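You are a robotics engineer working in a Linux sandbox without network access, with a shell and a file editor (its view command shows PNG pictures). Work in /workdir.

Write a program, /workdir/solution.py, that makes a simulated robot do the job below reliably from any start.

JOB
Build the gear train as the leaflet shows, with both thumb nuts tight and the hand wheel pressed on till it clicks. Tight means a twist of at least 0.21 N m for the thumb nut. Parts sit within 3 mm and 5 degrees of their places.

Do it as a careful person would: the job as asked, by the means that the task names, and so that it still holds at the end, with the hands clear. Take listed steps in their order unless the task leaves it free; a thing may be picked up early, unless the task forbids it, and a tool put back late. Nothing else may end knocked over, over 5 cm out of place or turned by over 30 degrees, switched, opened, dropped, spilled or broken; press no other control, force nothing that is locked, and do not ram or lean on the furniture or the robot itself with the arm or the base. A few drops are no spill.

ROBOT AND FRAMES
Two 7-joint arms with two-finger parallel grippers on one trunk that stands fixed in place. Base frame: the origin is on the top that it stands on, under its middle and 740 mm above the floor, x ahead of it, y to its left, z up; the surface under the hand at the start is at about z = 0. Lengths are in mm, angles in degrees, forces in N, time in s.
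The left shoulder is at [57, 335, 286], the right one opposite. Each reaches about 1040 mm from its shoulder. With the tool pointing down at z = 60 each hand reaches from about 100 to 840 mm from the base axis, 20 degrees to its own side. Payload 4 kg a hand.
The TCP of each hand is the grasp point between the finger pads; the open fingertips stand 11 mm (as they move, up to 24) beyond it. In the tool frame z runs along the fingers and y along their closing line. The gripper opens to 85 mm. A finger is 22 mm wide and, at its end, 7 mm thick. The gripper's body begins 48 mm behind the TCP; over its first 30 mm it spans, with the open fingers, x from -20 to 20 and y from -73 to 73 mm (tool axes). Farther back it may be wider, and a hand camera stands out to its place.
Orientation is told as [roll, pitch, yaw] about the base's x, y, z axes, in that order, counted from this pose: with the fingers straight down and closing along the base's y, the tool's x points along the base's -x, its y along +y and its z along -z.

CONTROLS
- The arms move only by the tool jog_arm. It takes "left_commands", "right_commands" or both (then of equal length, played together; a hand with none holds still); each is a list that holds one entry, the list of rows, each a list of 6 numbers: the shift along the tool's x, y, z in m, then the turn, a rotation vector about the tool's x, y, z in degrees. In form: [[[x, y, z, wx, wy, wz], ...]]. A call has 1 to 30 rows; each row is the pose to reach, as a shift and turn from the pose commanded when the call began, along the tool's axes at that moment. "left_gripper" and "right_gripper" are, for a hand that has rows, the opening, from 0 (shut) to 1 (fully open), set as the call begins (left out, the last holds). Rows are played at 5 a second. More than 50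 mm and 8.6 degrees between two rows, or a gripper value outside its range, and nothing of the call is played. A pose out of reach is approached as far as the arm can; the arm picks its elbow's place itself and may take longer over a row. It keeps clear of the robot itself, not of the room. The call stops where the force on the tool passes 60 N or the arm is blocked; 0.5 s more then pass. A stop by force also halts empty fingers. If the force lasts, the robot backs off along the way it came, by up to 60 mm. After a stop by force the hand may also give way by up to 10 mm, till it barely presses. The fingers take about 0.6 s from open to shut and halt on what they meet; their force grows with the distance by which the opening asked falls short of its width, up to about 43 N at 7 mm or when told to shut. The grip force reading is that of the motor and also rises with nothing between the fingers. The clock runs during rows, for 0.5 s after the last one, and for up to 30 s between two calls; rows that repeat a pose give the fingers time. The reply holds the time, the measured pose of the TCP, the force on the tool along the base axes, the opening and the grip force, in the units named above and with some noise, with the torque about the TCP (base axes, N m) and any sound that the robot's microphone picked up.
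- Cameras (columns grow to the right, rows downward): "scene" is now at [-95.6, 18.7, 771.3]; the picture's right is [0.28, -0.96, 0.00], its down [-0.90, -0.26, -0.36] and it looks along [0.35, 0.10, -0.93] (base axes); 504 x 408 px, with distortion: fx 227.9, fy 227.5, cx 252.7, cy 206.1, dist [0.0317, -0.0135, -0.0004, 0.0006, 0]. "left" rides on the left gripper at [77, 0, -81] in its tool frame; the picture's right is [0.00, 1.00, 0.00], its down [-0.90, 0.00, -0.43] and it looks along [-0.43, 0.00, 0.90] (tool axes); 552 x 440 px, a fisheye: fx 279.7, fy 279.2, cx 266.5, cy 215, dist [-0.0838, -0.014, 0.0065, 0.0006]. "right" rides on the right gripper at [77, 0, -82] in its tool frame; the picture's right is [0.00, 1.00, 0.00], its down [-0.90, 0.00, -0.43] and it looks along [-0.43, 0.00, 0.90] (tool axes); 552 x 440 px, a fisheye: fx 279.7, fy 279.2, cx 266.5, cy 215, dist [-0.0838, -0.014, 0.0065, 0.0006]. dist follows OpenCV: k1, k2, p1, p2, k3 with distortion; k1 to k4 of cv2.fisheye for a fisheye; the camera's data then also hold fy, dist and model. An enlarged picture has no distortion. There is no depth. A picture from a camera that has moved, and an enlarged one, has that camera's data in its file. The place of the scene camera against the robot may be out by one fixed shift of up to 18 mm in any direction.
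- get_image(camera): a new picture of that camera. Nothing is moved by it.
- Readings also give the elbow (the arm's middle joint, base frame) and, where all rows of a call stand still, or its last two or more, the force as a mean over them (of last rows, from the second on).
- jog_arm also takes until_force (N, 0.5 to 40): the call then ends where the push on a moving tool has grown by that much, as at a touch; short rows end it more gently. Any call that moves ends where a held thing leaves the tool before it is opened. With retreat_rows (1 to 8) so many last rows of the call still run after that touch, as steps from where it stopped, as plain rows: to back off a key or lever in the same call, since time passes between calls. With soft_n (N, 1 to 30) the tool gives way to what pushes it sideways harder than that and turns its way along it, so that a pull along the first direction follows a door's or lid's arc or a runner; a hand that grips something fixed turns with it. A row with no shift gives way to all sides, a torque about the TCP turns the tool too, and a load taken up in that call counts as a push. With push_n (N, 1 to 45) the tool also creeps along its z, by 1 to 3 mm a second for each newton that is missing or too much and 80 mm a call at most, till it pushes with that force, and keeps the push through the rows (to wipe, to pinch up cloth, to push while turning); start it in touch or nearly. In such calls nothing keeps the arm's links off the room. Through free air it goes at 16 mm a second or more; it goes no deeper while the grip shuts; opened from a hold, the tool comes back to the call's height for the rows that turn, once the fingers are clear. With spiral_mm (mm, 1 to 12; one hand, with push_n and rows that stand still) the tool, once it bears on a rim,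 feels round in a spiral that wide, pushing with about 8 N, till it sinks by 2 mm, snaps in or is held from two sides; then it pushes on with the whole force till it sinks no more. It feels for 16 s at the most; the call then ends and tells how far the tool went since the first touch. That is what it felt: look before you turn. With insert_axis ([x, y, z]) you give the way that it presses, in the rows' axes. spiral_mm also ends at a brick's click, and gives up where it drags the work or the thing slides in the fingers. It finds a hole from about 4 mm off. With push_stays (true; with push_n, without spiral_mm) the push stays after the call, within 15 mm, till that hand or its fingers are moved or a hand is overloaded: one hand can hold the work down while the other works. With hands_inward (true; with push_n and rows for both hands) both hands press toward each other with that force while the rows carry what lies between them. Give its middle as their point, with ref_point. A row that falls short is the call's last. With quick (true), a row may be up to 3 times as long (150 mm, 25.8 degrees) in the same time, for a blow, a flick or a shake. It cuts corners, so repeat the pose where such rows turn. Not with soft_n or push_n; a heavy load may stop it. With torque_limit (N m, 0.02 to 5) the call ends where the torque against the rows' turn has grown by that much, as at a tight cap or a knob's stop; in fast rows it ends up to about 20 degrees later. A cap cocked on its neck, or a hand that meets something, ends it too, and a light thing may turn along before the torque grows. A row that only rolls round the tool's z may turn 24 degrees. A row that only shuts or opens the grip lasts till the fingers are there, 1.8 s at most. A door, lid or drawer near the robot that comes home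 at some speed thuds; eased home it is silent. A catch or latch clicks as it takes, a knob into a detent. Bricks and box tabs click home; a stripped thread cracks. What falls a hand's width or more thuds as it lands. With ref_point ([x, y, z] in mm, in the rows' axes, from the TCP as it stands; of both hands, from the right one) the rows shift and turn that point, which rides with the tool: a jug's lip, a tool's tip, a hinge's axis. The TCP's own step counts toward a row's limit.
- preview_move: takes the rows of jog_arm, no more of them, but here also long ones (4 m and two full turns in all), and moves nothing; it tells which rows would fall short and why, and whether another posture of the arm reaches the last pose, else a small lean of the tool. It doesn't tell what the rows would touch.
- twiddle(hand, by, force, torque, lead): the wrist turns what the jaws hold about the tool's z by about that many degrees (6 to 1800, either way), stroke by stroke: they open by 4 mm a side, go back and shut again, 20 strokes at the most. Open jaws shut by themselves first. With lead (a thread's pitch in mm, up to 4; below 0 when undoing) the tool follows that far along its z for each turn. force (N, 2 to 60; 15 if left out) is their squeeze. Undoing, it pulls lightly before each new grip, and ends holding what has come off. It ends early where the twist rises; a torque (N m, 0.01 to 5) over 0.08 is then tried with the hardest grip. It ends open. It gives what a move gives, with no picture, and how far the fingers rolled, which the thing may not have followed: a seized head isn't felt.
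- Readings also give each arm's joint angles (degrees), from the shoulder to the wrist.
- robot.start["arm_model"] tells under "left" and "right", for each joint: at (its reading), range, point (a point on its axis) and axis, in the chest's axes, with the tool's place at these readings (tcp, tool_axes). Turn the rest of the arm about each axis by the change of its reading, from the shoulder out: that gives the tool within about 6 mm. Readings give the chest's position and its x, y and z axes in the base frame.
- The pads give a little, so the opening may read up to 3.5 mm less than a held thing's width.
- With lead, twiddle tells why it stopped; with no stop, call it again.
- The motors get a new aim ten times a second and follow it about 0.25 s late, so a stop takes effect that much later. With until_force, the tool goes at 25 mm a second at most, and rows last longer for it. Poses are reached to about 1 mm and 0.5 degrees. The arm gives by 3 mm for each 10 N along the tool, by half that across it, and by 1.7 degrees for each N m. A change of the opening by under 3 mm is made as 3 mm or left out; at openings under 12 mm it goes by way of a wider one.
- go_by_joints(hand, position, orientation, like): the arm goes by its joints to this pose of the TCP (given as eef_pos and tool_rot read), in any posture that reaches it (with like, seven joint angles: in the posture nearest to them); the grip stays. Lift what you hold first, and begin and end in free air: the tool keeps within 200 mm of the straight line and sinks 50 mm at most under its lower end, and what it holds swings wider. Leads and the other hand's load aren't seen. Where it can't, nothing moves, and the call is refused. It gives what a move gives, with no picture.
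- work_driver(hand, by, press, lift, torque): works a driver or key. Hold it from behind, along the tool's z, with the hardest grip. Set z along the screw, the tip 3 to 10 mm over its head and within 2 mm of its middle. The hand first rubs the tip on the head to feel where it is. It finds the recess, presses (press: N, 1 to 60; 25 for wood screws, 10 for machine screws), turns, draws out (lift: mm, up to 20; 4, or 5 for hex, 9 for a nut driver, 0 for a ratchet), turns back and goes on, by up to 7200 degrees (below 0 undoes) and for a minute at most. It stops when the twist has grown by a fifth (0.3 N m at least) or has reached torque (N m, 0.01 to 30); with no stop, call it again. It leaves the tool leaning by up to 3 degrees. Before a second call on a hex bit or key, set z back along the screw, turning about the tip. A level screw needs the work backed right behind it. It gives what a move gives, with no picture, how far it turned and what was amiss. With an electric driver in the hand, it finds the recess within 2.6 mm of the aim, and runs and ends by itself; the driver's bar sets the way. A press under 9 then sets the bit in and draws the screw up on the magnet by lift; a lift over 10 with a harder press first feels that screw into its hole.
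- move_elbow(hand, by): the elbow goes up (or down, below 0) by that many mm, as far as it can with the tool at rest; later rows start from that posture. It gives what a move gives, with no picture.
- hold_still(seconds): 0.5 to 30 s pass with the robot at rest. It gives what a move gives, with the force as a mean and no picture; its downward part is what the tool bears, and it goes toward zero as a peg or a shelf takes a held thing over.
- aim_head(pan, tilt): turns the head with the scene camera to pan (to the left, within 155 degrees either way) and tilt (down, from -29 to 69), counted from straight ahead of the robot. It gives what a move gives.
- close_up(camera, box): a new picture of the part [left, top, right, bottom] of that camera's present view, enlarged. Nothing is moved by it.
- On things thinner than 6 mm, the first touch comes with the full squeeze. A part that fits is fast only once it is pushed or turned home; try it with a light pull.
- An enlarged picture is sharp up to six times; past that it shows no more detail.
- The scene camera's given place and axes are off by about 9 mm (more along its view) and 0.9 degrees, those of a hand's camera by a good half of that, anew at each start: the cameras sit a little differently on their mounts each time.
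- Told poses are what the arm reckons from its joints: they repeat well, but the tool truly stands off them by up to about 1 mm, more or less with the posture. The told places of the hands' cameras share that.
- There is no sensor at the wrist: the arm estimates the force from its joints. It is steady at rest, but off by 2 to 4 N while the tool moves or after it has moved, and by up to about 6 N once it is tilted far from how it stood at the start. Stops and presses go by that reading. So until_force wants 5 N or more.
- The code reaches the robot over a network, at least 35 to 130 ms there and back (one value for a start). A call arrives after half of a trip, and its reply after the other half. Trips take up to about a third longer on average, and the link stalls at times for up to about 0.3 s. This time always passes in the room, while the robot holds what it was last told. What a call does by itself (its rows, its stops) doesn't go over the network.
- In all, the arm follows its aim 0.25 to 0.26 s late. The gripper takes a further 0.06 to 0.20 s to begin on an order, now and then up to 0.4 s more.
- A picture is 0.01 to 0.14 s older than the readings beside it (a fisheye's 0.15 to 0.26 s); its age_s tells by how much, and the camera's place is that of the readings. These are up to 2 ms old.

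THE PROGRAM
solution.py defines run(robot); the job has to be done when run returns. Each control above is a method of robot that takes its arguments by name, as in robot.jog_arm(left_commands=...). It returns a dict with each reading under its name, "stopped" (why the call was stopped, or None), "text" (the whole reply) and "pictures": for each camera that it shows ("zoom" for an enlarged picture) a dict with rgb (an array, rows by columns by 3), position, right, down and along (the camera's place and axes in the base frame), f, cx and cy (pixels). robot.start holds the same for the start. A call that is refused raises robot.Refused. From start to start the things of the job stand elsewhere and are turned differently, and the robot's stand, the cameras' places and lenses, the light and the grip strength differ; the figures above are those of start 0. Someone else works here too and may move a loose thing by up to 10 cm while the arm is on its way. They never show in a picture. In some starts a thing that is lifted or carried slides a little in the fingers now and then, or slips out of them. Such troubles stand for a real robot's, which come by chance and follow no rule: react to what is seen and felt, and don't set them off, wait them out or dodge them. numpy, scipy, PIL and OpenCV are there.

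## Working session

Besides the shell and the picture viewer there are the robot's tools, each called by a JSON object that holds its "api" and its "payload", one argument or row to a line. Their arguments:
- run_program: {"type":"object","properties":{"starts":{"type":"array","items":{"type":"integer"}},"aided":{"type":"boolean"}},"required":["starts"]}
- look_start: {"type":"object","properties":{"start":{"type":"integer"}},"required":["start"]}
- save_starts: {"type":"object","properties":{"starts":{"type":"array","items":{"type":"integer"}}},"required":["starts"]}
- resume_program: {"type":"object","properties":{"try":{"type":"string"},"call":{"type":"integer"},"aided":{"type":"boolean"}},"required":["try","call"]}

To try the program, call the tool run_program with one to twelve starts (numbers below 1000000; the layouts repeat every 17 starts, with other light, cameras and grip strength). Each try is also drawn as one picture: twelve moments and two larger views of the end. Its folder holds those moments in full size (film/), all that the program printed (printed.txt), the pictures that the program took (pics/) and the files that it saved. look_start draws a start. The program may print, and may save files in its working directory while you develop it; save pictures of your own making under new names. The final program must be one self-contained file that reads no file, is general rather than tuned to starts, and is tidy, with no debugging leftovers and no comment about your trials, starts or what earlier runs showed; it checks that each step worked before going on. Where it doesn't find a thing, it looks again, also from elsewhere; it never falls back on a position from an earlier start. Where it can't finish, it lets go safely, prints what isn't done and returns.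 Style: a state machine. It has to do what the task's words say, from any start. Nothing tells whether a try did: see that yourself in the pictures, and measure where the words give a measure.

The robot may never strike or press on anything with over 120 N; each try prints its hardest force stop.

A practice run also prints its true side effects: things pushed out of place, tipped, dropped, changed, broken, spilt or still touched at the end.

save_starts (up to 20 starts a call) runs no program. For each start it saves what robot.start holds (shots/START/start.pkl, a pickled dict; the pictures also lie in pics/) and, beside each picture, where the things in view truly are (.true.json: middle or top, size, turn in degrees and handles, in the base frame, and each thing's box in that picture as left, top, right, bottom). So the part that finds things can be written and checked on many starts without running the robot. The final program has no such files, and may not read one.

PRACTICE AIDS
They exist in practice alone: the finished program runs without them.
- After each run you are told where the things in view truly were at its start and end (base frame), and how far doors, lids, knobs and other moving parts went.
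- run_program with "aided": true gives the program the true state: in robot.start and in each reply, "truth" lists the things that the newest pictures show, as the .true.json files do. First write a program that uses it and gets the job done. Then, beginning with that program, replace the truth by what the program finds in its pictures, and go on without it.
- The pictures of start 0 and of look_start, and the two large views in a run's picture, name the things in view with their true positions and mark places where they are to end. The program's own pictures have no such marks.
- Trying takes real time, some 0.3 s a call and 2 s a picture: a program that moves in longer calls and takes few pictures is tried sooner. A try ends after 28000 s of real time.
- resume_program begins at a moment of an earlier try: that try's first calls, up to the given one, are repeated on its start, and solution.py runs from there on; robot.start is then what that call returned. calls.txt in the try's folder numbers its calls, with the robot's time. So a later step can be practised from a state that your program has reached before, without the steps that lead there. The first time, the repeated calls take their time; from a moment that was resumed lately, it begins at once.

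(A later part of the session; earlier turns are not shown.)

```bash
cd /workdir && cat src/70_task.py
```

```text
# ---------------------------------------------------------------------------- the job

STATES_PER_STEP = 120       # after so many states without a finished step, it gives up
HEAD_PANS = (0, 35, -35)
SIDES = (-90, 0, 90, 135, 45, -45, -135)    # from which a hand looks at a part
LOOKOUTS = grid((-70, 130, 330, 530), range(-500, 501, 200))
MESH_TURNS = (12, -12, 6, -6, 18, 0, -15, 9, -3, 15, -9, 3)
SPIRALS = (3, 5, 8)
SLIDE = 7.0                 # by so much a part may have slid in the fingers
SNUG_TORQUE, FIRM_TORQUE = 0.3, 0.42     # N m
SEATING_FORCE, PRESS_FORCE = 10.0, 45.0


class Builder:
    """The state machine: each state is a method that returns the next one."""

    def __init__(self, robot):
        self.link = Link(robot)
        self.arms = [Arm(self.link, side) for side in ("left", "right")]
        self.bench = Bench(self.arms)
        self.eyes = Eyes(self.link, self.bench)
        self.planner = Planner(self.bench)
        self.pans = itertools.cycle(HEAD_PANS)
        self.steps = list(STEPS)
        self.plan = None
        self.grip = None        # while a part is held
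        self.begin_step()

    def begin_step(self):
        self.patience = STATES_PER_STEP
        self.part = None        # the one being worked on, as it last stood
        self.wary = False       # after a setback, a part may lie in any way
        self.at_pin = False     # from lowering the part onto its pin till the look at it there
        self.sank = False       # whether the hand felt it go all the way down
        self.fastened = False   # whether a nut felt tight, the bridge level or the wheel clicked
        self.link.sounds.clear()
        self.planner.tried.clear()
        self.looks = self.look_elsewhere()

    @property
    def step(self):
        return self.steps[0]

    @property
    def arm(self):
        return self.plan.arm

    def run(self):
        state = self.survey
        while state and self.steps and self.patience > 0:
            self.patience -= 1
            try:
                state = state()
            except Setback as setback:
                print(f"{self.step.kind.name}: {setback}")
                self.patience -= 5
                state = self.recover
        self.finish()

    # ------------------------------------------------------------------ getting to know the bench

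    def survey(self):
        for arm in self.arms:
            arm.rise(PARK_HEIGHT)
        for arm in self.arms:
            if not arm.parked:
                arm.park(arm.swing(arm.pose, arm.rest))
        self.eyes.survey(next(self.pans))
        return self.calibrate

    def calibrate(self):
        bench = self.bench
        for arm in self.arms:
            stops = bench.visit(arm, to_base(bench.plate, (0, 20, 0)), (-120, -60, 0, 60, 120))
            self.eyes.calibrate(arm, [self.eyes.hand_sight(arm, to_base(bench.plate, ROUND_PLATE))
                                      for _ in stops])
        bench.give_way_to(None)
        self.eyes.anchor(np.mean([arm.plate for arm in self.arms], 0))
        bench.measured = True
        return self.take_stock

    def take_stock(self):
        self.bench.give_way_to(None)
        self.eyes.look_round()
        return self.find

    def candidates(self):
        return self.bench.loose(self.step.kind)

    def find(self):
        if not self.candidates():
            return self.search
        pin = to_base(self.bench.plate, (self.step.station, 0, 0))
        part = self.part = min(self.candidates(),
                               key=lambda part: distance(part.foot, pin) + 1000 * part.fallen)
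        trusted = part.checked or self.bench.rests_plainly(part) and not self.wary
        return self.choose_grasp if trusted else self.examine

    def search(self):
        for _ in self.looks:
            if self.candidates():
                return self.find
        print(f"{self.step.kind.name}: it is nowhere to be seen")
        return None

    def look_elsewhere(self):
        """Looks from where the hand is, from the head, then from all over; yields after each."""
        bench, eyes = self.bench, self.eyes
        last = [] if self.part is None else [self.part.foot * (1, 1, 0)]
        for arm, point in itertools.product(self.arms, last):
            if not arm.parked:
                yield eyes.update([eyes.hand_sight(arm, disc(point, 170))])
        bench.give_way_to(None)
        yield eyes.look_round()
        likely = last + sorted(eyes.blind_spots(), key=lambda point: distance(point, bench.plate))
        others = sorted(LOOKOUTS, key=lambda point: distance(point, [*last, bench.plate][0]))
        for point in filter(bench.holds, likely + others):
            arm = bench.handiest(point)[0]
            for _ in itertools.islice(bench.visit(arm, point, (0, 70, -70), (180.0,)), 2):
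                yield eyes.update([eyes.hand_sight(arm, disc(point, 190))])

    def examine(self):
        """Finds from several sides how the part lies."""
        part, bench = self.part, self.bench
        round_it = np.concatenate([part.points, disc(part.middle, 75)])
        self.eyes.examine(part, (
            self.eyes.hand_sight(arm, round_it) for arm in bench.handiest(part.foot)
            for _ in bench.visit(arm, part.middle, SIDES, (TRAVEL_HEIGHT,))))
        return self.find

    # ------------------------------------------------------------------ fetching a part

    def choose_grasp(self):
        self.plan = self.planner.plan(self.part, self.step)
        return self.approach

    def grasp_pose(self):
        return self.plan.hold.pose(self.arm, self.part)

    def approach(self):
        """Comes down in two stages and looks at each, since things may be moved meanwhile."""
        hold, hover = self.plan.hold, at_height(self.grasp_pose(), TRAVEL_HEIGHT)
        self.planner.tried.append(self.grasp_pose())
        self.arm.take(self.bench.way_on(self.arm, hover, hold.opening), opening=hold.opening)
        if not self.still_there(110):
            return self.find
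        self.arm.follow([at_height(self.grasp_pose(), TRAVEL_HEIGHT - 5)])
        self.descend(max(self.part.points[:, 2].max() + 12, 48) + finger_reach(hold.width))
        if not self.still_there(75):
            self.arm.rise(TRAVEL_HEIGHT)
            return self.find
        return self.grasp

    def still_there(self, radius):
        """Looks at the part and round it; tells whether the chosen grasp still suits."""
        before, hold = self.part, self.plan.hold
        round_it = np.concatenate([before.points, disc(before.foot, radius)])
        self.eyes.update([self.eyes.hand_sight(self.arm, round_it)])
        same = [part for part in self.candidates() if distance(part.middle, before.middle) < 25
                and abs(part.tilt - before.tilt) < 12]
        if not same:
            return False
        self.part = min(same, key=lambda part: distance(part.middle, before.middle))
        blocks = self.planner.obstacles(self.part, hold.width, hold.room)
        return room_at(self.arm, self.grasp_pose(), hold.opening, blocks) > -1

    def descend(self, z):
        if self.arm.lower(z):
            raise Setback("the fingers met something on the way down")

    def grasp(self):
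        arm, part, hold, pose = self.arm, self.part, self.plan.hold, self.grasp_pose()
        self.bench.parts.remove(part)
        arm.settle(at_height(pose, arm.position[2]))
        self.descend(pose[2])
        arm.set_opening(0)
        sections = [across(radius) for radius, _, _ in part.kind.profile if part.toppled]
        widths = [width for width in (hold.width, *sections) if -4 < arm.opening - width < 5]
        if not widths:
            raise Setback(f"the fingers closed to {arm.opening} mm")
        self.plan.hold = replace(hold, width=widths[0])
        self.grip = Grip(arm, part, self.plan.hold, arm.pose)
        self.looks = self.look_elsewhere()
        if self.plan.spot is None and distance(arm.position, self.on_pin(0)) < 4:
            return self.seat
        arm.follow([self.grip.lifted(arm.pose)], step=20)
        self.check_grip()
        return self.carry

    def holding(self):
        """A part that has dropped down its pin leaves the fingers shut on that pin."""
        return (self.grip is not None and self.arm.squeezing
                and not (self.at_pin and self.arm.opening < self.plan.hold.width - 5))

    def check_grip(self):
        if not self.holding():
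            raise Setback("it has slipped out of the fingers")
        if not -5 < self.arm.opening - self.plan.hold.width < 6:
            raise Setback("it has turned in the fingers")

    def on_pin(self, z):
        pin = to_base(self.arm.plate, (self.step.station, 0, z))
        return self.grip.pose_for(pin, self.plan.goal_heading)

    def goal(self):
        if self.plan.spot is None:
            return self.on_pin(self.step.entry + 7)
        return self.grip.standing(self.plan.spot, self.plan.goal_heading)

    def carry(self):
        way = self.bench.way_to(self.arm, self.grip.lifted(self.goal()), self.grip.body)
        self.arm.take(way, step=28)
        self.check_grip()
        return self.align if self.plan.spot is None else self.set_down

    def set_down(self):
        arm, pose = self.arm, self.goal()
        self.planner.tried.append(pose)
        arm.follow([self.grip.lifted(pose)])
        arm.lower(pose[2] - 2)
        if arm.position[2] > pose[2] + 18 or not self.holding():
            raise Setback("it did not reach the table")
        self.part = self.grip.part_at(arm.pose)
        self.part.foot[2] -= self.part.bottom
        self.bench.parts.append(self.part)
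        self.let_go()
        return self.find

    def let_go(self):
        self.arm.set_opening(self.plan.hold.width + FINGER_ROOM - 2)
        self.grip = None
        self.arm.rise(TRAVEL_HEIGHT)

    # ------------------------------------------------------------------ fitting it

    def align(self):
        self.arm.settle(self.goal())
        return self.seat

    def gap(self):
        """How far the held part still has to go down."""
        return self.grip.part_at(self.arm.pose).foot[2] - self.step.let_go

    def seat(self):
        """Lowers the part down its pin, feeling for the pin and for the gaps between teeth."""
        arm, step = self.arm, self.step
        self.at_pin, self.sank = True, False
        turns, spirals = list(MESH_TURNS if step.meshes else ()), list(SPIRALS)
        while self.gap() > 3 and spirals:
            touched = arm.lower(self.on_pin(step.let_go - 2)[2])
            self.check_grip()
            maybe_on_top = touched and self.gap() + SLIDE > step.entry - step.let_go
            if 3 < self.gap() < TOOTH_HEIGHT + 6 and turns:
                clear = arm.pose + (0, 0, 3, 0, 0)
                arm.follow([clear, np.r_[clear[:3], self.on_pin(0)[3] + turns.pop(0), clear[4]]])
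            elif self.gap() > 3 or maybe_on_top:
                arm.jog([STILL] * 5, push_n=SEATING_FORCE, spiral_mm=spirals.pop(0))
        if self.gap() > step.entry - step.let_go - 2.5:
            raise Setback("it does not go onto its pin")
        self.sank = self.gap() < 3
        return {BRIDGE: self.bed, NUT: self.tighten, WHEEL: self.press}.get(step.kind, self.leave)

    def leave(self):
        self.let_go()
        return self.inspect

    def touch(self):
        """Lets go and sets the shut fingertips on the part; tells whether it is right down."""
        arm, step = self.arm, self.step
        top = step.seat + step.kind.height + finger_reach(0)
        self.let_go()
        arm.set_opening(0)
        arm.settle(np.r_[to_base(arm.plate, (step.station, 0, TRAVEL_HEIGHT)), arm.pose[3], 0])
        arm.lower(top - 3)
        return arm.position[2] < top + 2

    def bed(self):
        """Rubs the bridge down, since one end may have caught on its stud's shoulder."""
        self.arm.jog([STILL] * 5, push_n=SEATING_FORCE, spiral_mm=SPIRALS[self.wary])
        self.fastened = self.touch()
        return self.draw_back

    def tighten(self):
        """Turns the nut down, from a fresh grip if the hand is not right over the stud."""
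        arm, step = self.arm, self.step
        nut = Part(NUT, to_base(arm.plate, (step.station, 0, step.let_go)))
        pose = Hold.usual(nut, self.plan.goal_heading).pose(arm, nut)
        self.grip = None
        if np.linalg.norm(arm.position - pose[:3]) > 2.5:
            arm.set_opening(NUT.width + FINGER_ROOM)
            arm.settle(pose)
        snug = any(arm.twist(1800, SNUG_TORQUE) for _ in range(5))
        tight = snug and (arm.twist(90, FIRM_TORQUE) or arm.twist(720, SNUG_TORQUE))
        self.fastened = self.touch() and tight
        return self.draw_back

    def clicked(self):
        return any("snap" in sound or "click" in sound for sound in self.link.sounds)

    def press(self):
        """Pushes on the wheel with the shut fingertips till it clicks."""
        self.touch()
        self.arm.jog([STILL] * 15, push_n=PRESS_FORCE)
        if not self.clicked():
            self.arm.jog([[0.0, 0.0, 0.001 * row, 0.0, 0.0, 0.0] for row in (1, 2, 3, 3, 3)])
        self.fastened = self.clicked()
        return self.draw_back

    def draw_back(self):
        self.arm.jog([[0.0, 0.0, -0.008 * row, 0.0, 0.0, 0.0] for row in (1, 2, 3, 3)])
        self.arm.rise(TRAVEL_HEIGHT + 10)
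        self.arm.set_opening(self.step.kind.width + FINGER_ROOM)
        return self.inspect

    def inspect(self):
        step = self.step
        self.at_pin = False
        part = self.eyes.part_on_pin(self.arm, step)
        if part is None:
            raise Setback("it is not on its pin")
        looks_home = abs(part.foot[2] - step.seat) < (7 if self.sank else 5)
        if not (self.fastened if step.kind in (BRIDGE, NUT, WHEEL) else looks_home):
            self.bench.parts.append(part)
            raise Setback("it is not home")
        part.foot[2] = step.seat
        self.bench.mounted.append(part)
        self.steps.pop(0)
        self.begin_step()
        return self.find

    # ------------------------------------------------------------------ when things go wrong

    def recover(self):
        self.wary = True
        self.looks = self.look_elsewhere()
        if self.holding():
            return self.put_aside
        if self.grip and distance(self.arm.position, self.on_pin(0)) < 15:
            self.at_pin = True      # it may have dropped right onto it
        self.grip = None
        for arm in self.arms:
            if not arm.parked:
                if arm.squeezing:
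                    arm.set_opening(arm.opening + TIGHT_ROOM + 3)
                arm.rise(TRAVEL_HEIGHT)
        if self.at_pin:
            return self.inspect
        return self.take_stock if self.bench.measured else self.survey

    def put_aside(self):
        """Finds a free spot for the held part, so that it can be taken afresh."""
        arm, grip, part = self.arm, self.grip, self.part
        self.grip = None        # so that what does not come up at once is let go
        arm.rise(grip.lifted(arm.pose)[2])
        self.grip, self.at_pin = grip, False
        spots = self.planner.free_spots(part, self.step)[:24:3] + [part.foot * (1, 1, 0)]
        for spot, pose in self.planner.releases(grip, spots):
            if self.bench.way_to(arm, grip.lifted(pose), grip.body):
                self.plan = replace(self.plan, goal_heading=pose[3], spot=spot)
                return self.carry
        return None

    def finish(self):
        try:
            if self.holding():
                self.arm.lower(self.grip.lifted(self.arm.pose, -2)[2])
                self.let_go()
            if self.bench.plate is not None:
                self.bench.give_way_to(None)
        except Setback as setback:
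            print(f"While clearing the hands: {setback}")
        if self.steps:
            print("Not done:", ", ".join(step.kind.name for step in self.steps))


def run(robot):
    Builder(robot).run()
```

```bash
cd /workdir && cp -r src work/src_ctx10 && cat src/60_eyes.py src/25_sight.py
```

```text
# ---------------------------------------------------------------------------- finding things

GOOD_MATCH = 0.9            # of an outline with a patch, from which a part is plainly seen
FAIR_MATCH = 0.68
MOSTLY = 0.6                # of a part has to be in sight for it to be judged
SHADES = {SPACER: (1.0, math.inf), PILLAR: (0.0, 0.62)}     # of colourless parts on the grey plate
UNDERSIDES = {NUT: 6.3, WHEEL: 1.5}     # the radius at which the brass neck or the bore shows
HEAD_TILT = 66.0
TILES = grid((90, 440), (-390, 0, 390))     # the middles of the head camera's enlarged pictures
TILE_HALF = (210.0, 230.0)
DARK = ("grey", "black")
NOT_WHITE = ("wood", *DARK)
PLATE_PATTERN = (
    (DARK, grid(range(-115, 116, 23), (-35, 0, 35), PLATE_TOP)),
    (("wood",), rectangle(np.add(PLATE_HALF, 12), 0, 8)),
    (("white", "blue"), grid(range(-100, 101, 20), [STAND_OFFSET], STAND_TOP + 6)))
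BRIDGE_PATTERN = (      # about the middle of its ring
    (("blue",), disc((0, 0, 0), 8.5, 12)),
    (("white",), grid(range(-160, 55, 12), (-8, 8))),
    (NOT_WHITE, grid(range(-160, 55, 12), (-19, 19))))
ROUND_PLATE = rectangle((165, 100), PLATE_TOP, 5) + (0, 28, 0)
LEAFLET_SLOPE = np.array([(1, 0, 0), (0, *LEAFLET_RIDGE), (0, 0, 0)])
LEAFLET_FACE = grid((-LEAFLET_HALF_WIDTH, LEAFLET_HALF_WIDTH), (0, 1)) @ LEAFLET_SLOPE
LEAFLET_PATTERN = (
    (("white",), (rectangle((200, 0.47), 0, 15) + (0, 0.5, 0)) @ LEAFLET_SLOPE),
    (("white", "grey"), grid(range(-180, 181, 30), (0.1, 0.2, 0.5, 0.8)) @ LEAFLET_SLOPE),
    (("wood",), (rectangle((224, 0.54), 0, 15) + (0, 0.5, 0)) @ LEAFLET_SLOPE))


def rated(sights, part):
    quality = np.mean([sight.agreement(part.colours, part.solids) for sight in sights])
    return replace(part, quality=quality)


def best_of(parts):
    return max(parts, key=lambda part: part.quality)


def clearly_better(part, usual):
    return part.quality > usual.quality + np.clip((1 - usual.quality) / 2, 0.015, 0.06)


def refined(sights, part, freely=False):
    """The part laid onto its outline; freely, also in its height and its tilt."""
    def changed(changes):
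        return part.moved(changes[:3], *changes[3:])

    turns = part.directed
    spreads = np.array([10, 10, 8 * freely, 15 * turns, 8 * turns * freely]) + 0.01
    changes = fit(sights, part.colours, lambda changes: changed(changes).solids, spreads,
                  (10, 6, 6, 6))
    return rated(sights, changed(changes))


def lies(kind, tilts):
    """The ways in which a round part may lie at these tilts, on a level of height 0."""
    for tilt, yaw in itertools.product(tilts, range(0, 360, 20)):
        part = Part(kind, np.zeros(3), yaw, tilt)
        if part.directed or yaw == 0:
            yield part.moved(-part.middle * (1, 1, 0) - part.bottom * UP)


def likeliest(sights, parts, freely=False):
    """The best of the ways that a part may lie; it has to beat a level first one clearly."""
    first = refined(sights, parts[0], freely)
    if first.quality > GOOD_MATCH and len(sights) == 1:
        return first
    likely = cheapest(parts[1:], lambda part: -rated(sights, part).quality)[:3]
    best = best_of(refined(sights, part, freely) for part in likely)
    return best if first.directed or best.fallen and clearly_better(best, first) else first


def bridge_at(sights, pixel, z):
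    """The bridge at a height, with its blue ring at a pixel of the first sight."""
    place = sights[0].on_level([pixel], z + BRIDGE.height)
    ring, _ = sights[0].match(BRIDGE_PATTERN, place, range(0, 360, 2))
    foot = to_base(ring, (-BRIDGE_RING, 0, -BRIDGE.height))
    return rated(sights, refined(sights[:1], Part(BRIDGE, foot, ring[3])))


def sighted(sights, part):
    """Where the lines of sight through the patches nearest to a part meet."""
    weights, sums = 0.001 * np.eye(3), 0.001 * part.middle
    for sight in sights:
        seen = [sight.on_level(pixel, part.middle[2])
                for pixel, area in sight.patches(part.kind.colours, part.middle[2])
                if area > part.kind.radius ** 2]
        for point in sorted(seen, key=lambda point: distance(point, part.middle))[:1]:
            ray = (point - sight.position) / np.linalg.norm(point - sight.position)
            across = np.eye(3) - np.outer(ray, ray)
            weights, sums = weights + across, sums + across @ point
    return np.linalg.solve(weights, sums)


def contrast(sight, image, part, first, second):
    """How bright an image is at some points of a part's top, against some others."""
    image, top = cv2.blur(np.float32(image), (3, 3)), part.kind.height * UP
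    pixels = (sight.project(part.place(points + top)) for points in (first, second))
    first, second = (np.median(sight.sample(image, some)) + 5 for some in pixels)
    return first / second


def shade(sight, part):
    """How bright the top of a part is against what shows beside it."""
    return contrast(sight, sight.rgb.mean(2), part, disc((0, 0, 0), part.kind.radius - 1.5, 48),
                    grid((-6, 0, 6), (-16, 16)))


def roughness(sight, part):
    """How uneven the brightness is round a gear's hub."""
    image, scale = np.log(np.float32(sight.rgb[..., 1]) + 10), sight.scale(part.middle)
    fine, coarse = (cv2.GaussianBlur(image, (0, 0), width * scale) for width in (0.5, 1.2))
    points = np.concatenate([disc(part.middle, radius) for radius in range(8, 17)])
    return np.median(sight.sample(np.abs(fine - coarse), sight.project(points)))


def shows_underside(sights, part):
    """Tells the sides of the parts that have much the same outline upside down.

    The green gear then shows its small teeth; a nut or the wheel is less red near its axis.
    """
    part = refined(sights, part, freely=True)
    if part.kind is GREEN:
        return np.median([roughness(sight, part) for sight in sights]) > 0.018
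    rings = [disc((0, 0, 0), radius) for radius in (UNDERSIDES[part.kind], part.kind.radius - 2.5)]
    return np.median([contrast(sight, sight.rgb[..., 0], part, *rings) for sight in sights]) < 0.82


def register(sights, plate, mount, spreads):
    """The camera's mount and the plate's placement that best explain sights of the plate.

    The spreads are those of the camera's place, of its axes and of the plate's place.
    """
    def placement(changes):
        return plate + np.insert(changes[6:], 2, 0)

    def outline(changes):
        for sight in sights:
            sight.remount(mount + changes[:6])
        return [to_base(placement(changes), slab(PLATE_HALF, 4, PLATE_TOP, 9))]

    spreads = np.repeat(spreads, 3) * np.r_[np.ones(8), 0.2] + 0.001
    changes = fit(sights, DARK, outline, spreads, (18, 12, 8, 4, 2, 1.5, 1))
    return mount + changes[:6], placement(changes)


def near(sight, pattern, rough, name):
    """A thing's placement, in a closer sight than the one that gave its rough placement."""
    places = rough[:3] + grid(range(-36, 37, 3), range(-36, 37, 3))
    placement, score = sight.match(pattern, places, rough[3] + np.arange(-9, 10, 1.5))
    if score < 0.3:
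        raise Setback(f"the {name} is not to be seen")
    return placement


class Eyes:
    """Finds things in the cameras' pictures, and keeps the bench up to date."""

    def __init__(self, link, bench):
        self.link, self.bench = link, bench
        self.mount = np.zeros(6)    # of the head's camera
        self.whole = None           # its whole view
        self.woods = {name: wood_colour(picture["rgb"])
                      for name, picture in link.robot.start["pictures"].items()}

    def sight(self, camera, picture, mount):
        """A picture sorted by colour, against the table's colour in it or in the one before."""
        self.woods[camera] = wood_colour(picture["rgb"], self.woods[camera])
        return Sight(picture, mount, self.woods[camera])

    def head_sight(self, points):
        sight = self.sight("scene", enlarge(self.link, "scene", self.whole, points), self.mount)
        return sight.without([solid for arm in self.bench.arms for solid in arm.solids])

    def hand_sight(self, arm, points):
        fingers = [(radius * BALL + centre) @ arm.axes.T + arm.position
                   for *centre, radius in hand_spheres(arm.opening) if centre[2] > -80]
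        return self.sight(arm.side, arm.picture(points), arm.mount).without(fingers, 1.5)

    # ------------------------------------------------------------------ the fixed things

    def survey(self, pan):
        self.link("aim_head", pan=pan, tilt=HEAD_TILT)
        self.link("hold_still", seconds=0.5)
        self.mount = np.zeros(6)
        picture = self.link("get_image", camera="scene")["pictures"]["scene"]
        self.whole = self.sight("scene", picture, self.mount)
        rough, _ = self.whole.match(PLATE_PATTERN, grid(range(60, 650, 12), range(-500, 501, 12)),
                                    range(0, 360, 9))
        sight = self.head_sight(to_base(rough, ROUND_PLATE))
        rough = near(sight, PLATE_PATTERN, rough, "plate")
        _, plate = register([sight], rough, self.mount, (0, 0, 10))
        self.bench.plate, self.bench.leaflet = plate, self.find_leaflet(plate)

    def find_leaflet(self, plate):
        """It stands behind the plate and faces the same way."""
        places = to_base(plate, grid(range(-252, 253, 6), range(110, 400, 6)))
        rough, _ = self.whole.match(LEAFLET_PATTERN, places, plate[3] + np.arange(-12, 13, 2))
        sight = self.head_sight(to_base(rough, LEAFLET_FACE * 1.2 - (0, 40, 0)))
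        rough = near(sight, LEAFLET_PATTERN, rough, "leaflet")

        def placement(changes):
            return rough + np.insert(changes, 2, 0)

        return placement(fit([sight], ("white",),
                             lambda changes: [to_base(placement(changes), LEAFLET_FACE)],
                             (10, 10, 2), (10, 5, 3)))

    def calibrate(self, arm, sights):
        """Finds both the plate and how the camera sits on the hand, from sights all round it."""
        if len(sights) < 3:
            raise Setback(f"the {arm.side} hand cannot look round the base plate")
        rough = [near(sight, PLATE_PATTERN, self.bench.plate, "plate") for sight in sights]
        arm.mount, arm.plate = register(sights, np.mean(rough, 0), arm.mount, (4, 0.7, 10))

    def anchor(self, plate):
        """Corrects the head's camera by the plate as the hands have found it."""
        sight = self.head_sight(to_base(self.bench.plate, ROUND_PLATE))
        shift = sight.told_axes @ (plate - self.bench.plate)[:3]
        self.mount, _ = register([sight], plate, self.mount + np.r_[shift, 0, 0, 0], (10, 0.9, 0))
        self.whole.remount(self.mount)
        self.bench.plate, self.bench.leaflet = plate, self.find_leaflet(plate)

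    # ------------------------------------------------------------------ the loose parts

    def look_round(self):
        self.bench.tiles = [self.head_sight(middle + rectangle(TILE_HALF, 0)) for middle in TILES]
        self.update(self.bench.tiles)

    def blind_spots(self):
        """The places on the table that the robot's own shoulders and trunk hide from the head."""
        eye = self.whole.position
        hiders = [arm.shoulder + 50 * UP for arm in self.bench.arms] + [BRACKET.max(0) * (1, 0, 1)]
        return [eye + (hider - eye) * eye[2] / (eye[2] - hider[2]) for hider in hiders]

    def focus(self, sight, kind, but=None):
        """The sight without the known things that could hide a part or be taken for one."""
        bench = self.bench
        solids = [solid for part in bench.parts if part is not but for solid in part.solids]
        if kind is not BRIDGE:
            solids += [solid for part in bench.mounted for solid in part.solids] + bench.pins()
        if kind is SPACER:
            solids += bench.fixtures()
        return sight.without(solids, 2.0).without(bench.scenery(), 5.0)

    def update(self, sights):
        for kind in self.bench.wanted():
            for sight in sights:
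                self.follow(sight, kind)
                self.discover(self.focus(sight, kind), kind)

    def follow(self, sight, kind):
        """Finds the known parts again, or forgets them where their places are seen empty."""
        for part in self.bench.loose(kind):
            own = self.focus(sight, kind, but=part)
            if own.share_seen(part.solids) > MOSTLY:
                self.bench.parts.remove(part)
                if part.checked or kind is BRIDGE:
                    self.take_in(own, refined([own], part))
                else:
                    self.take_in(own, self.round_part(own, kind, own.project(part.middle)))

    def discover(self, sight, kind):
        if kind is not BRIDGE:
            for pixel, area in sight.patches(kind.colours, kind.centre):
                if kind.radius ** 2 < area < 4 * kind.radius * (kind.height + kind.radius):
                    self.take_in(sight, self.round_part(sight, kind, pixel))
        elif not self.bench.loose(BRIDGE):
            for part in cheapest(list(self.bridges([sight])), lambda part: -part.quality)[:1]:
                self.take_in(sight, part)

    def take_in(self, sight, part):
        known = any(distance(other.middle, part.middle) < 12
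                    for other in self.bench.loose(part.kind))
        if (not known and part.quality > FAIR_MATCH and self.bench.holds(part.foot)
                and sight.share_seen(part.solids) > MOSTLY):
            self.bench.parts.append(part)

    def round_part(self, sight, kind, pixel):
        floor = self.bench.floor(sight.on_level(pixel, kind.centre))
        return likeliest([sight], [
            lie.moved(sight.on_level(pixel, floor + lie.middle[2]) - lie.middle)
            for lie in lies(kind, (0, *kind.falls))])

    def bridges(self, sights):
        """The bridge, at its likeliest height, for each blue patch that might be its ring."""
        for pixel, area in sights[0].patches(("blue",), STAND_TOP):
            if 120 < area < 1200:
                part = bridge_at(sights, pixel, STAND_TOP)
                if len(sights) > 1 or part.quality > 0.3 and not self.bench.rests_plainly(part):
                    part = best_of(bridge_at(sights, pixel, z) for z in range(0, 80, 15))
                yield part

    def examine(self, part, sights):
        """Finds from the first three clear sights how a part lies, and how high."""
        sights = (self.focus(sight, part.kind, but=part) for sight in sights)
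        clear = (sight for sight in sights if sight.share_seen(part.solids) > MOSTLY)
        sights = list(itertools.islice(clear, 3))
        self.bench.parts.remove(part)
        if len(sights) == 1:
            part = refined(sights, part)
        elif sights and part.kind is BRIDGE:
            part = best_of([rated(sights, part), *self.bridges(sights)])
            part = refined(sights, part, freely=True)
        elif sights:
            part = self.lying(sights, part.kind, sighted(sights, part))
        if part.quality > FAIR_MATCH:
            self.bench.parts.append(replace(part, checked=True))

    def lying(self, sights, kind, middle):
        """A round part that rests on the level, unless it is clearly propped on something."""
        falls, tilts = (0, *kind.falls), range(0, 181, 20)
        if kind in (GREEN, *UNDERSIDES):
            order = -1 if shows_underside(sights, Part(kind, middle - kind.centre * UP)) else 1
            falls, tilts = falls[::order][:-1], tilts[::order][:-3]
        below = at_height(middle, self.bench.floor(middle))
        resting = likeliest(sights, [lie.moved(below) for lie in lies(kind, falls)])
        propped = likeliest(sights, [lie.moved(middle - lie.middle) for lie in lies(kind, tilts)],
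                            freely=True)
        sunk = clearances(self.bench.fixture_blocks(0), resting.points).min() < -3
        return propped if sunk or clearly_better(propped, resting) else resting

    def part_on_pin(self, arm, step):
        """The step's part at whatever height it sits on its pin; None if it is not there."""
        kind = step.kind
        part = Part(kind, to_base(arm.plate, (step.station, 0, step.seat)), arm.plate[3])
        sight = self.hand_sight(arm, np.concatenate([part.points, disc(part.middle, 55)]))
        if kind in SHADES:
            return part if SHADES[kind][0] < shade(sight, part) < SHADES[kind][1] else None
        part = best_of(rated([sight], part.moved(rise * UP)) for rise in range(-3, 60, 3))
        shift = fit([sight], kind.colours, lambda shift: part.moved(shift).solids,
                    (0.05, 0.05, 5), (6, 6, 6))
        part = rated([sight], part.moved(shift))
        return replace(part, checked=True) if part.quality > 0.5 else None
# ---------------------------------------------------------------------------- outlines

WOOD_SHARES = (0.435, 0.345, 0.22)      # of red, green and blue in the table's colour
NEUTRAL = (0.24, 0.30, 0.46)
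PALETTE = {     # relative to the table's colour: the three shares, least and most brightness
    "wood": ((0.333, 0.333, 0.333), 0.62, 1.5),
    "murky": ((0.333, 0.333, 0.333), 0.0, 0.42),
    "red": ((0.57, 0.19, 0.24), 0.12, 0.9),
    "orange": ((0.50, 0.30, 0.20), 0.25, 1.2),
    "yellow": ((0.41, 0.42, 0.17), 0.2, 1.3),
    "green": ((0.15, 0.49, 0.36), 0.1, 0.9),
    "blue": ((0.12, 0.23, 0.65), 0.2, 1.2),
    "purple": ((0.21, 0.17, 0.62), 0.2, 1.3),
    "black": ((0.28, 0.31, 0.41), 0.0, 0.33),
    "grey": (NEUTRAL, 0.6, 1.15),
    "white": (NEUTRAL, 1.55, 9.0),
}


def pixels_like(rgb, colour, tolerance):
    """The lit pixels that have about the hue of a colour, and their share of the picture."""
    pixels = cv2.blur(rgb, (5, 5))[::4, ::4].reshape(-1, 3).astype(float)
    total = pixels.sum(1) + 1
    gaps = np.linalg.norm(pixels / total[:, None] - np.divide(colour, sum(colour)), axis=1)
    alike = (gaps < tolerance) & (total > 110)
    return pixels[alike], alike.mean()


def wood_colour(rgb, before=None):
    """The table's colour in a picture; as it was before, if too little of it shows.

    In a camera's first picture, whatever its cast, it is the warmest of the common colours.
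    """
    if before is None:
        pixels, _ = pixels_like(rgb, WOOD_SHARES, 0.13)
        coolness = pixels[:, 2] / pixels[:, 0]
        before = np.median(pixels[coolness <= np.percentile(coolness, 35)], 0)
    for _ in range(3):
        pixels, share = pixels_like(rgb, before, 0.04)
        if share > 0.08:
            before = np.median(pixels, 0)
    return before


def holes(mask):
    """The small gaps in a mask."""
    _, labels, boxes, _ = cv2.connectedComponentsWithStats(np.uint8(~mask))
    return (boxes[:, cv2.CC_STAT_AREA] < mask.size / 50)[labels] & ~mask


def hulls(mask):
    """The convex hulls of those patches of a mask that fill most of theirs."""
    filled = np.zeros(mask.shape, np.uint8)
    for outline in cv2.findContours(np.uint8(mask), cv2.RETR_EXTERNAL, cv2.CHAIN_APPROX_SIMPLE)[0]:
        hull = cv2.convexHull(outline)
        if cv2.contourArea(outline) > cv2.contourArea(hull) / 2:
            cv2.fillConvexPoly(filled, hull, 1)
    return filled > 0


class Sight(View):
    """A view whose pixels are sorted by colour, and of which some are hidden by known things."""

    def __init__(self, picture, mount, wood):
        super().__init__(picture, mount)
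        relative = cv2.GaussianBlur(self.rgb.astype(np.float32), (0, 0), 0.8) / wood
        relative = (relative + 0.08 * np.array(NEUTRAL)).astype(np.float32)
        shares, level = relative / relative.sum(2, keepdims=True), np.log(relative.mean(2))
        self.gaps = {}
        for name, (own, least, most) in PALETTE.items():
            excess = level - np.clip(level, math.log(least + 1e-3), math.log(most))
            self.gaps[name] = np.hypot(np.linalg.norm(shares - np.float32(own), axis=2),
                                       0.2 * excess)
        self.maps = {}
        self.hidden = np.zeros(self.rgb.shape[:2], bool)

    def likeness(self, colours):
        """From 1 on these colours to -1 on the others."""
        if colours not in self.maps:
            own = np.min([self.gaps[name] for name in colours], 0)
            other = np.min([gap for name, gap in self.gaps.items() if name not in colours], 0)
            likeness = np.clip(2 * (other - own) / (other + own + 0.01), -1, 1)
            if colours == PILLAR.colours:
                sheen = self.gaps["grey"] == other
                likeness[sheen & hulls(likeness > 0)] = 1
            if "wood" not in colours:
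                likeness[holes(likeness > 0)] = 1
            self.maps[colours] = likeness
        return np.where(self.hidden, 0, self.maps[colours])

    def scale(self, point):
        """Pixels to the mm at a point."""
        return self.focal[0] / max((point - self.position) @ self.axes[2], 20.0)

    def sample(self, image, pixels):
        return map_coordinates(image, [pixels[..., 1], pixels[..., 0]], order=1)

    def cover(self, solids, margin=0.0):
        """The pixels that convex solids cover."""
        mask = np.zeros(self.rgb.shape[:2], np.uint8)
        for solid in solids:
            ahead = solid[(solid - self.position) @ self.axes[2] > 15]
            if len(ahead) > 2:
                hull = cv2.convexHull(np.int32(np.round(self.project(ahead) * 8)))
                cv2.fillConvexPoly(mask, hull, 1, shift=3)
                if margin:
                    width = min(100, round(2 * margin * self.scale(ahead.mean(0))))
                    cv2.polylines(mask, [hull], True, 1, max(1, width), shift=3)
        return mask > 0

    def without(self, solids, margin=0.0):
        """This sight with some more things hidden."""
        sight = copy.copy(self)
        sight.hidden = self.hidden | self.cover(solids, margin)
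        return sight

    def share_seen(self, solids):
        points = np.concatenate(solids)
        points = (points + points.mean(0)) / 2
        if np.min((points - self.position) @ self.axes[2]) < 30:
            return 0.0
        return self.sample(np.float32(~self.hidden), self.project(points)).mean()

    def agreement(self, colours, solids):
        """How well a patch of colour and the solids overlap, from 0 to 1, their very edge aside."""
        inside = self.cover(solids)
        width = 2 * max(1, round(0.7 * self.scale(solids[0].mean(0)))) + 1
        edge = cv2.morphologyEx(np.uint8(inside), cv2.MORPH_GRADIENT, np.ones((width, width))) > 0
        counted = self.cover(solids, 8.0) & ~edge & ~self.hidden
        inside, patch = inside[counted], self.likeness(colours)[counted] > 0
        return (inside & patch).sum() / ((inside | patch).sum() + 1)

    def match(self, pattern, places, yaws):
        """The placement at which a pattern best shows, and how well, from -1 to 1.

        The pattern pairs colours with the points of a thing that should show them.
        """
        scores = np.zeros((len(yaws), len(places)))
        for colours, points in pattern:
            likeness = self.likeness(colours)
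            for row, yaw in zip(scores, yaws):
                placed = places[:, None] + to_base((0, 0, 0, yaw), points)
                row += self.sample(likeness, self.project(placed)).mean(1) / len(pattern)
        turn, place = np.unravel_index(scores.argmax(), scores.shape)
        return np.array([*places[place], yaws[turn]]), scores.max()

    def patches(self, colours, z):
        """The middle pixel of each whole patch of these colours, and its area at a height."""
        mask = self.likeness(colours) > 0
        if colours == PILLAR.colours:       # the fringe of a hidden dark thing is no patch
            mask = self.maps[colours] > 0
        _, labels, boxes, middles = cv2.connectedComponentsWithStats(np.uint8(mask))
        cut = {0, *labels[[0, -1]].ravel(), *labels[:, [0, -1]].ravel()}
        whole = set(np.unique(labels[~self.hidden])) - cut
        return [(pixel, area / self.scale(self.on_level(pixel, z)) ** 2)
                for label, (pixel, area) in enumerate(zip(middles, boxes[:, cv2.CC_STAT_AREA]))
                if area > 20 and label in whole]


class Trace:
    """Points along the outline of some solids, each with where that edge shows in a picture."""

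    def __init__(self, sight, likeness, solids, reach):
        points = np.concatenate(solids)
        pixels = sight.project(points)
        self.sight, self.scale = sight, sight.scale(points.mean(0))
        blends, normals, first = [], [], 0
        for solid in solids:
            own = np.float32(pixels[first:first + len(solid)])
            corners = first + cv2.convexHull(own, returnPoints=False).ravel()
            sides = pixels[np.roll(corners, -1)] - pixels[corners]
            lengths = np.r_[0, np.cumsum(np.linalg.norm(sides, axis=1))]
            marks = np.arange(0, lengths[-1], max(self.scale, lengths[-1] / 200))
            side, share = np.divmod(np.interp(marks, lengths, np.arange(len(lengths))), 1)
            side = side.astype(int) % len(corners)
            blends.append(np.c_[corners[side], np.roll(corners, -1)[side], share])
            normals.append(sides[side, ::-1] * (1, -1) / np.diff(lengths)[side, None])
            first += len(solid)
        self.blends, self.normals = np.concatenate(blends), np.concatenate(normals)
        self.find_edges(likeness, sight.cover(solids), self.pixels(points), reach * self.scale)

    def pixels(self, points):
        a, b = points[self.blends[:, :2].T.astype(int)]
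        return self.sight.project(a + (b - a) * self.blends[:, 2:])

    def find_edges(self, likeness, covered, outline, reach):
        steps = np.linspace(-1, 1, 41) * max(reach, 3.0)
        profiles = self.sight.sample(likeness, outline[:, None]
                                     + steps[:, None] * self.normals[:, None])
        sums = np.cumsum(profiles, 1)
        last, rows = np.minimum(sums.argmax(1), len(steps) - 2), np.arange(len(outline))
        inner, outer = profiles[rows, last], profiles[rows, last + 1]
        offsets = steps[last] + (steps[1] - steps[0]) * inner / np.maximum(inner - outer, 1e-6)
        good = (inner > 0) & (outer < 0) & (sums[rows, last] > 2)
        good &= sums[rows, last] - sums[:, -1] > 2
        good &= self.sight.sample(np.float32(covered), outline + 2.5 * self.normals) < 0.5
        self.edges = (outline + offsets[:, None] * self.normals)[good]
        self.blends, self.normals = self.blends[good], self.normals[good]

    def misses(self, points):
        return ((self.pixels(points) - self.edges) * self.normals).sum(1) / self.scale


def fit(sights, colours, solids_at, spreads, reaches):
    """The changes, of about these spreads, that lay the solids' outline on the edges of a colour.

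    Each round looks for edges within its reach. The outline may be wider or narrower all round.
    """
    likenesses = [sight.likeness(colours) for sight in sights]
    changes = np.zeros(len(spreads))
    stiffness = np.diag(1 / np.r_[spreads, 0.7] ** 2)
    for reach in reaches:
        solids = solids_at(changes)
        traces = [Trace(sight, likeness, solids, reach)
                  for sight, likeness in zip(sights, likenesses) if sight.share_seen(solids)]

        def misses(values):
            points = np.concatenate(solids_at(values))
            return np.concatenate([[]] + [trace.misses(points) for trace in traces])

        base = misses(changes)
        slopes = [(misses(changes + nudge) - base) / 0.05 for nudge in 0.05 * np.eye(len(changes))]
        slopes = np.array([*slopes, np.ones(len(base))])
        weights = np.ones(len(base))
        for _ in range(5):
            step = -np.linalg.solve(slopes * weights @ slopes.T + stiffness,
                                    slopes * weights @ base + stiffness @ np.r_[changes, 0])
            weights = 1 / (1 + ((base + step @ slopes) / (reach / 3)) ** 2) ** 2
        changes = changes + step[:-1]
    solids_at(changes)
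    return changes
```

```bash
cd /workdir && cat src/10_model.py src/20_view.py
```

```text
"""Builds the gear train of the leaflet with a two-armed robot, as a state machine.

Lengths are in mm, angles in degrees and forces in N, all in the robot's base frame.
A hand pose is (x, y, z, heading, lean): the heading points to the hand's camera side,
and the lean tips the fingers toward that side. A placement is (x, y, z, yaw).
"""
import copy
import functools
import itertools
import math
import re
from dataclasses import dataclass, field, replace

import cv2
import numpy as np
from scipy.ndimage import map_coordinates
from scipy.spatial.transform import Rotation

# ---------------------------------------------------------------------------- the kit


@dataclass(frozen=True)
class Kind:
    name: str
    colours: tuple
    profile: tuple      # (radius, bottom, top) of each round section, from the foot up
    width: float        # across the place where it is held
    grip: float         # height of the fingertips over its foot while it is held
    safe_tilt: float    # from which it surely settles back on its foot
    falls: tuple = ()   # the tilts at which it may come to rest on a level top

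    @property
    def height(self):
        return max(top for _, _, top in self.profile)

    @property
    def radius(self):
        return max(radius for radius, _, _ in self.profile)

    @property
    def centre(self):
        """The height of its centre of mass."""
        radii, bottoms, tops = np.transpose(self.profile)
        return np.average((bottoms + tops) / 2, weights=radii ** 2 * (tops - bottoms))


RED = Kind("red gear", ("red",), ((23, 0, 8), (7.5, 8, 40)),
           width=15, grip=14, safe_tilt=40, falls=(90, 121))
YELLOW = Kind("yellow gear", ("yellow",), ((12, 0, 10), (23, 10, 18), (7.5, 18, 40)),
              width=15, grip=22, safe_tilt=40, falls=(40, 90, 131))
GREEN = Kind("green gear", ("green",), ((12, 0, 10), (23, 10, 18), (7.5, 18, 30)),
             width=15, grip=21.5, safe_tilt=65, falls=(90, 148))
SPACER = Kind("short spacer", ("grey", "white"), ((7.5, 0, 10),),
              width=15, grip=1.8, safe_tilt=20, falls=(90,))
PINION = Kind("blue pinion", ("blue",), ((7.5, 0, 40), (11.5, 20, 28), (5.8, 40, 64)),
              width=12, grip=42, safe_tilt=7, falls=(73, 103))
PILLAR = Kind("long pillar", ("black", "murky"), ((9, 0, 43),),
              width=18, grip=15, safe_tilt=9, falls=(90,))
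BRIDGE = Kind("bearing bridge", ("white",), ((13, 0, 6),),
              width=26, grip=-3, safe_tilt=5)
NUT = Kind("thumb nut", ("orange",), ((8, 0, 3), (13, 3, 15)),
           width=28, grip=2.5, safe_tilt=20, falls=(90, 180))
WHEEL = Kind("hand wheel", ("purple",), ((10, 0, 10), (16.5, 10, 22)),
             width=35, grip=6, safe_tilt=15, falls=(55, 90, 180))
TEETH_OUT = 1.12            # teeth and lobes stand so far out, relative to the profiles


@dataclass(frozen=True)
class Step:
    kind: Kind
    station: float      # along the row of pins
    seat: float         # height of the part's foot once it is home
    entry: float        # height of its foot where it meets its pin
    let_go: float       # height of its foot at which the hand is done lowering it
    meshes: bool = False


STEPS = (
    Step(RED, -54, 12, 63, 12),
    Step(YELLOW, -18, 12, 63, 12, meshes=True),
    Step(SPACER, 18, 12, 63, 33),
    Step(GREEN, 18, 22, 63, 22, meshes=True),
    Step(PINION, 54, 12, 46, 12, meshes=True),
    Step(PILLAR, -98, 10, 73, 10),
    Step(PILLAR, 98, 10, 73, 10),
    Step(BRIDGE, 0, 53, 76, 53),
    Step(NUT, -98, 59, 73, 66),
    Step(NUT, 98, 59, 73, 66),
    Step(WHEEL, 54, 66, 76, 67),
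)

PLATE_HALF = (127.5, 46.0)
PLATE_TOP = 10.0
PINS = ((-98, 73), (-54, 63), (-18, 63), (18, 63), (54, 46), (98, 73))     # station and top
PIN_RADIUS = 4.0
BRIDGE_HALF = (112.0, 13.0)
BRIDGE_RING = 54.0
STAND_OFFSET = 85.0         # from the row of pins to the bridge on its stand
STAND_HALF = (72.0, 16.0)
STAND_POST = 46.0
STAND_TOP = 16.0
RACK_OFFSET = (220.0, 28.0, 0.0)    # of the small plate with pegs
RACK_HALF = (71.0, 17.0)
RACK_TOP = 6.0
RACK_PEGS = (-48.0, 0.0, 48.0)
LEAFLET_HALF_WIDTH = 211.0
LEAFLET_DEPTH = 190.0
LEAFLET_RIDGE = (150.0, 260.0)  # behind and above the middle of its front edge
TOOTH_HEIGHT = 10.0
THREAD_LEAD = 1.25

# ---------------------------------------------------------------------------- geometry

TOOL_DOWN = np.diag([-1.0, 1.0, -1.0])
UP = np.array([0.0, 0.0, 1.0])
BALL = np.array([way / np.linalg.norm(way) for way in itertools.product((-1, 0, 1), repeat=3)
                 if any(way)])


class Setback(Exception):
    """An action did not go as planned."""


def cheapest(options, cost):
    """The options whose cost is not endless, the cheapest first."""
    costs = [cost(option) for option in options]
    return [options[i] for i in np.argsort(costs, kind="stable") if costs[i] < math.inf]


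def wrap(angle):
    return (angle + 180.0) % 360.0 - 180.0


def direction(angle):
    return np.array([math.cos(math.radians(angle)), math.sin(math.radians(angle)), 0.0])


def bearing(vector):
    vector = np.asarray(vector)
    return np.degrees(np.arctan2(vector[..., 1], vector[..., 0]))


def distance(a, b):
    """Distance as seen from above."""
    return math.hypot(a[0] - b[0], a[1] - b[1])


def to_base(placement, points):
    """Points given in a placed thing's own frame, in the base frame."""
    axes = np.array([direction(placement[3]), direction(placement[3] + 90), UP])
    return np.asarray(points, float) @ axes + placement[:3]


def to_local(placement, points):
    axes = np.array([direction(placement[3]), direction(placement[3] + 90), UP])
    return (np.asarray(points, float) - placement[:3]) @ axes.T


def attitude(poses):
    """The tool's axes (as columns) at one pose or at many."""
    poses = np.asarray(poses, float)
    angles = np.stack([poses[..., 4], poses[..., 3] + 180.0], -1)
    return Rotation.from_euler("yz", angles, degrees=True).as_matrix() @ TOOL_DOWN


def at_height(pose, z):
    return np.array([pose[0], pose[1], z, *pose[3:]])


def subdivide(waypoints, step, turn):
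    """Poses along the waypoints, without the first, at most so far apart."""
    poses = []
    for a, b in zip(waypoints, waypoints[1:]):
        change = b - a
        count = max(1, math.ceil(np.linalg.norm(change[:3]) / step),
                    math.ceil(np.linalg.norm(change[3:]) / turn))
        poses += [a + change * (i + 1) / count for i in range(count)]
    return np.array(poses)


def disc(centre, radius, count=24):
    angles = np.linspace(0, 2 * np.pi, count, endpoint=False)
    return np.asarray(centre, float) + radius * np.c_[np.cos(angles), np.sin(angles), 0 * angles]


def cylinder(centre, radius, bottom, top):
    return np.concatenate([disc((*centre[:2], z), radius) for z in (bottom, top)])


def grid(xs, ys, z=0.0):
    return np.array([(x, y, z) for x in xs for y in ys], float)


def rectangle(half, z, count=2):
    """Points round a level rectangle, so many on each side."""
    corners = np.array([(1, 1), (-1, 1), (-1, -1), (1, -1), (1, 1)]) * half
    sides = [np.linspace(a, b, count - 1, endpoint=False) for a, b in zip(corners, corners[1:])]
    return np.c_[np.concatenate(sides), np.full(4 * (count - 1), z)]


def slab(half, bottom, top, count=2):
    return np.concatenate([rectangle(half, z, count) for z in (bottom, top)])


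@functools.cache
def shape(kind):
    """The convex pieces of a part, each as points in the part's own frame."""
    if kind is BRIDGE:
        return [slab(BRIDGE_HALF, 0, kind.height, 7)]
    return [cylinder((0, 0), *section) for section in kind.profile]


@dataclass(eq=False)
class Part:
    kind: Kind
    foot: np.ndarray    # the middle of its underside
    yaw: float = 0.0    # the way that it tilts; of the bridge, the way to its ring
    tilt: float = 0.0
    quality: float = 1.0    # how well it matched the picture that showed it
    checked: bool = False   # whether a look from several sides has told how it lies

    def place(self, points):
        turn = Rotation.from_euler("yz", [self.tilt, self.yaw], degrees=True)
        return np.asarray(points, float) @ turn.as_matrix().T + self.foot

    @property
    def solids(self):
        return [self.place(solid) for solid in shape(self.kind)]

    @property
    def points(self):
        return np.concatenate(self.solids)

    @property
    def middle(self):
        return self.place((0, 0, self.kind.centre))

    @property
    def bottom(self):
        return self.points[:, 2].min()

    @property
    def fallen(self):
        return abs(self.tilt) > 12

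    @property
    def toppled(self):
        return self.fallen and self.kind is not BRIDGE

    @property
    def colours(self):
        """A toppled nut shows its brass neck."""
        return self.kind.colours + (("yellow",) if self.kind is NUT and self.toppled else ())

    @property
    def directed(self):
        """Whether its yaw matters."""
        return self.fallen and self.tilt < 168 or self.kind is BRIDGE

    def moved(self, shift, yaw=0.0, tilt=0.0):
        """The part as it lies after a shift and a turn about its middle."""
        turned = replace(self, yaw=self.yaw + yaw, tilt=self.tilt + tilt)
        return replace(turned, foot=self.foot + shift + self.middle - turned.middle)


# ---------------------------------------------------------------------------- pictures


class View:
    """A picture with its camera; the mount corrects the camera's told place and axes."""

    def __init__(self, picture, mount=np.zeros(6)):
        self.picture = picture
        self.rgb = picture["rgb"]
        self.focal = np.array([picture["f"], picture.get("fy", picture["f"])])
        self.centre = np.array([picture["cx"], picture["cy"]])
        u, _, vt = np.linalg.svd([picture["right"], picture["down"], picture["along"]])
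        self.told_axes = u @ vt
        self.remount(mount)

    def remount(self, mount):
        self.position = self.picture["position"] + mount[:3] @ self.told_axes
        self.axes = Rotation.from_rotvec(mount[3:], degrees=True).as_matrix().T @ self.told_axes
        return self

    def project(self, points):
        local = (np.asarray(points, float) - self.position) @ self.axes.T
        across, depth = local[..., :2], local[..., 2:]
        if self.picture.get("model") == "fisheye":
            radius = np.linalg.norm(across, axis=-1, keepdims=True) + 1e-9
            angle = np.arctan2(radius, depth)
            bent = angle * np.polyval([*self.picture["dist"][3::-1], 1.0], angle ** 2)
            return across * bent / radius * self.focal + self.centre
        return across / np.maximum(depth, 1.0) * self.focal + self.centre

    def on_level(self, pixels, z):
        """Where the rays through pixels of an enlarged picture meet a height."""
        slopes = (np.asarray(pixels, float) - self.centre) / self.focal
        rays = slopes @ self.axes[:2] + self.axes[2]
        return self.position + rays * ((z - self.position[2]) / rays[..., 2:])


def enlarge(link, name, whole, points, spread=1.5):
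    """An enlarged picture of the part of a camera's whole view that holds the points."""
    pixels = np.clip(whole.project(points), whole.centre - spread * whole.focal,
                     whole.centre + spread * whole.focal)
    size = np.array(whole.rgb.shape[1::-1])
    low, high = np.clip(pixels.min(0), 0, size - 24), np.clip(pixels.max(0), 24, size)
    box = [int(edge) for edge in (*low, *np.maximum(high, low + 24))]
    return link("close_up", camera=name, box=box)["pictures"]["zoom"]
```

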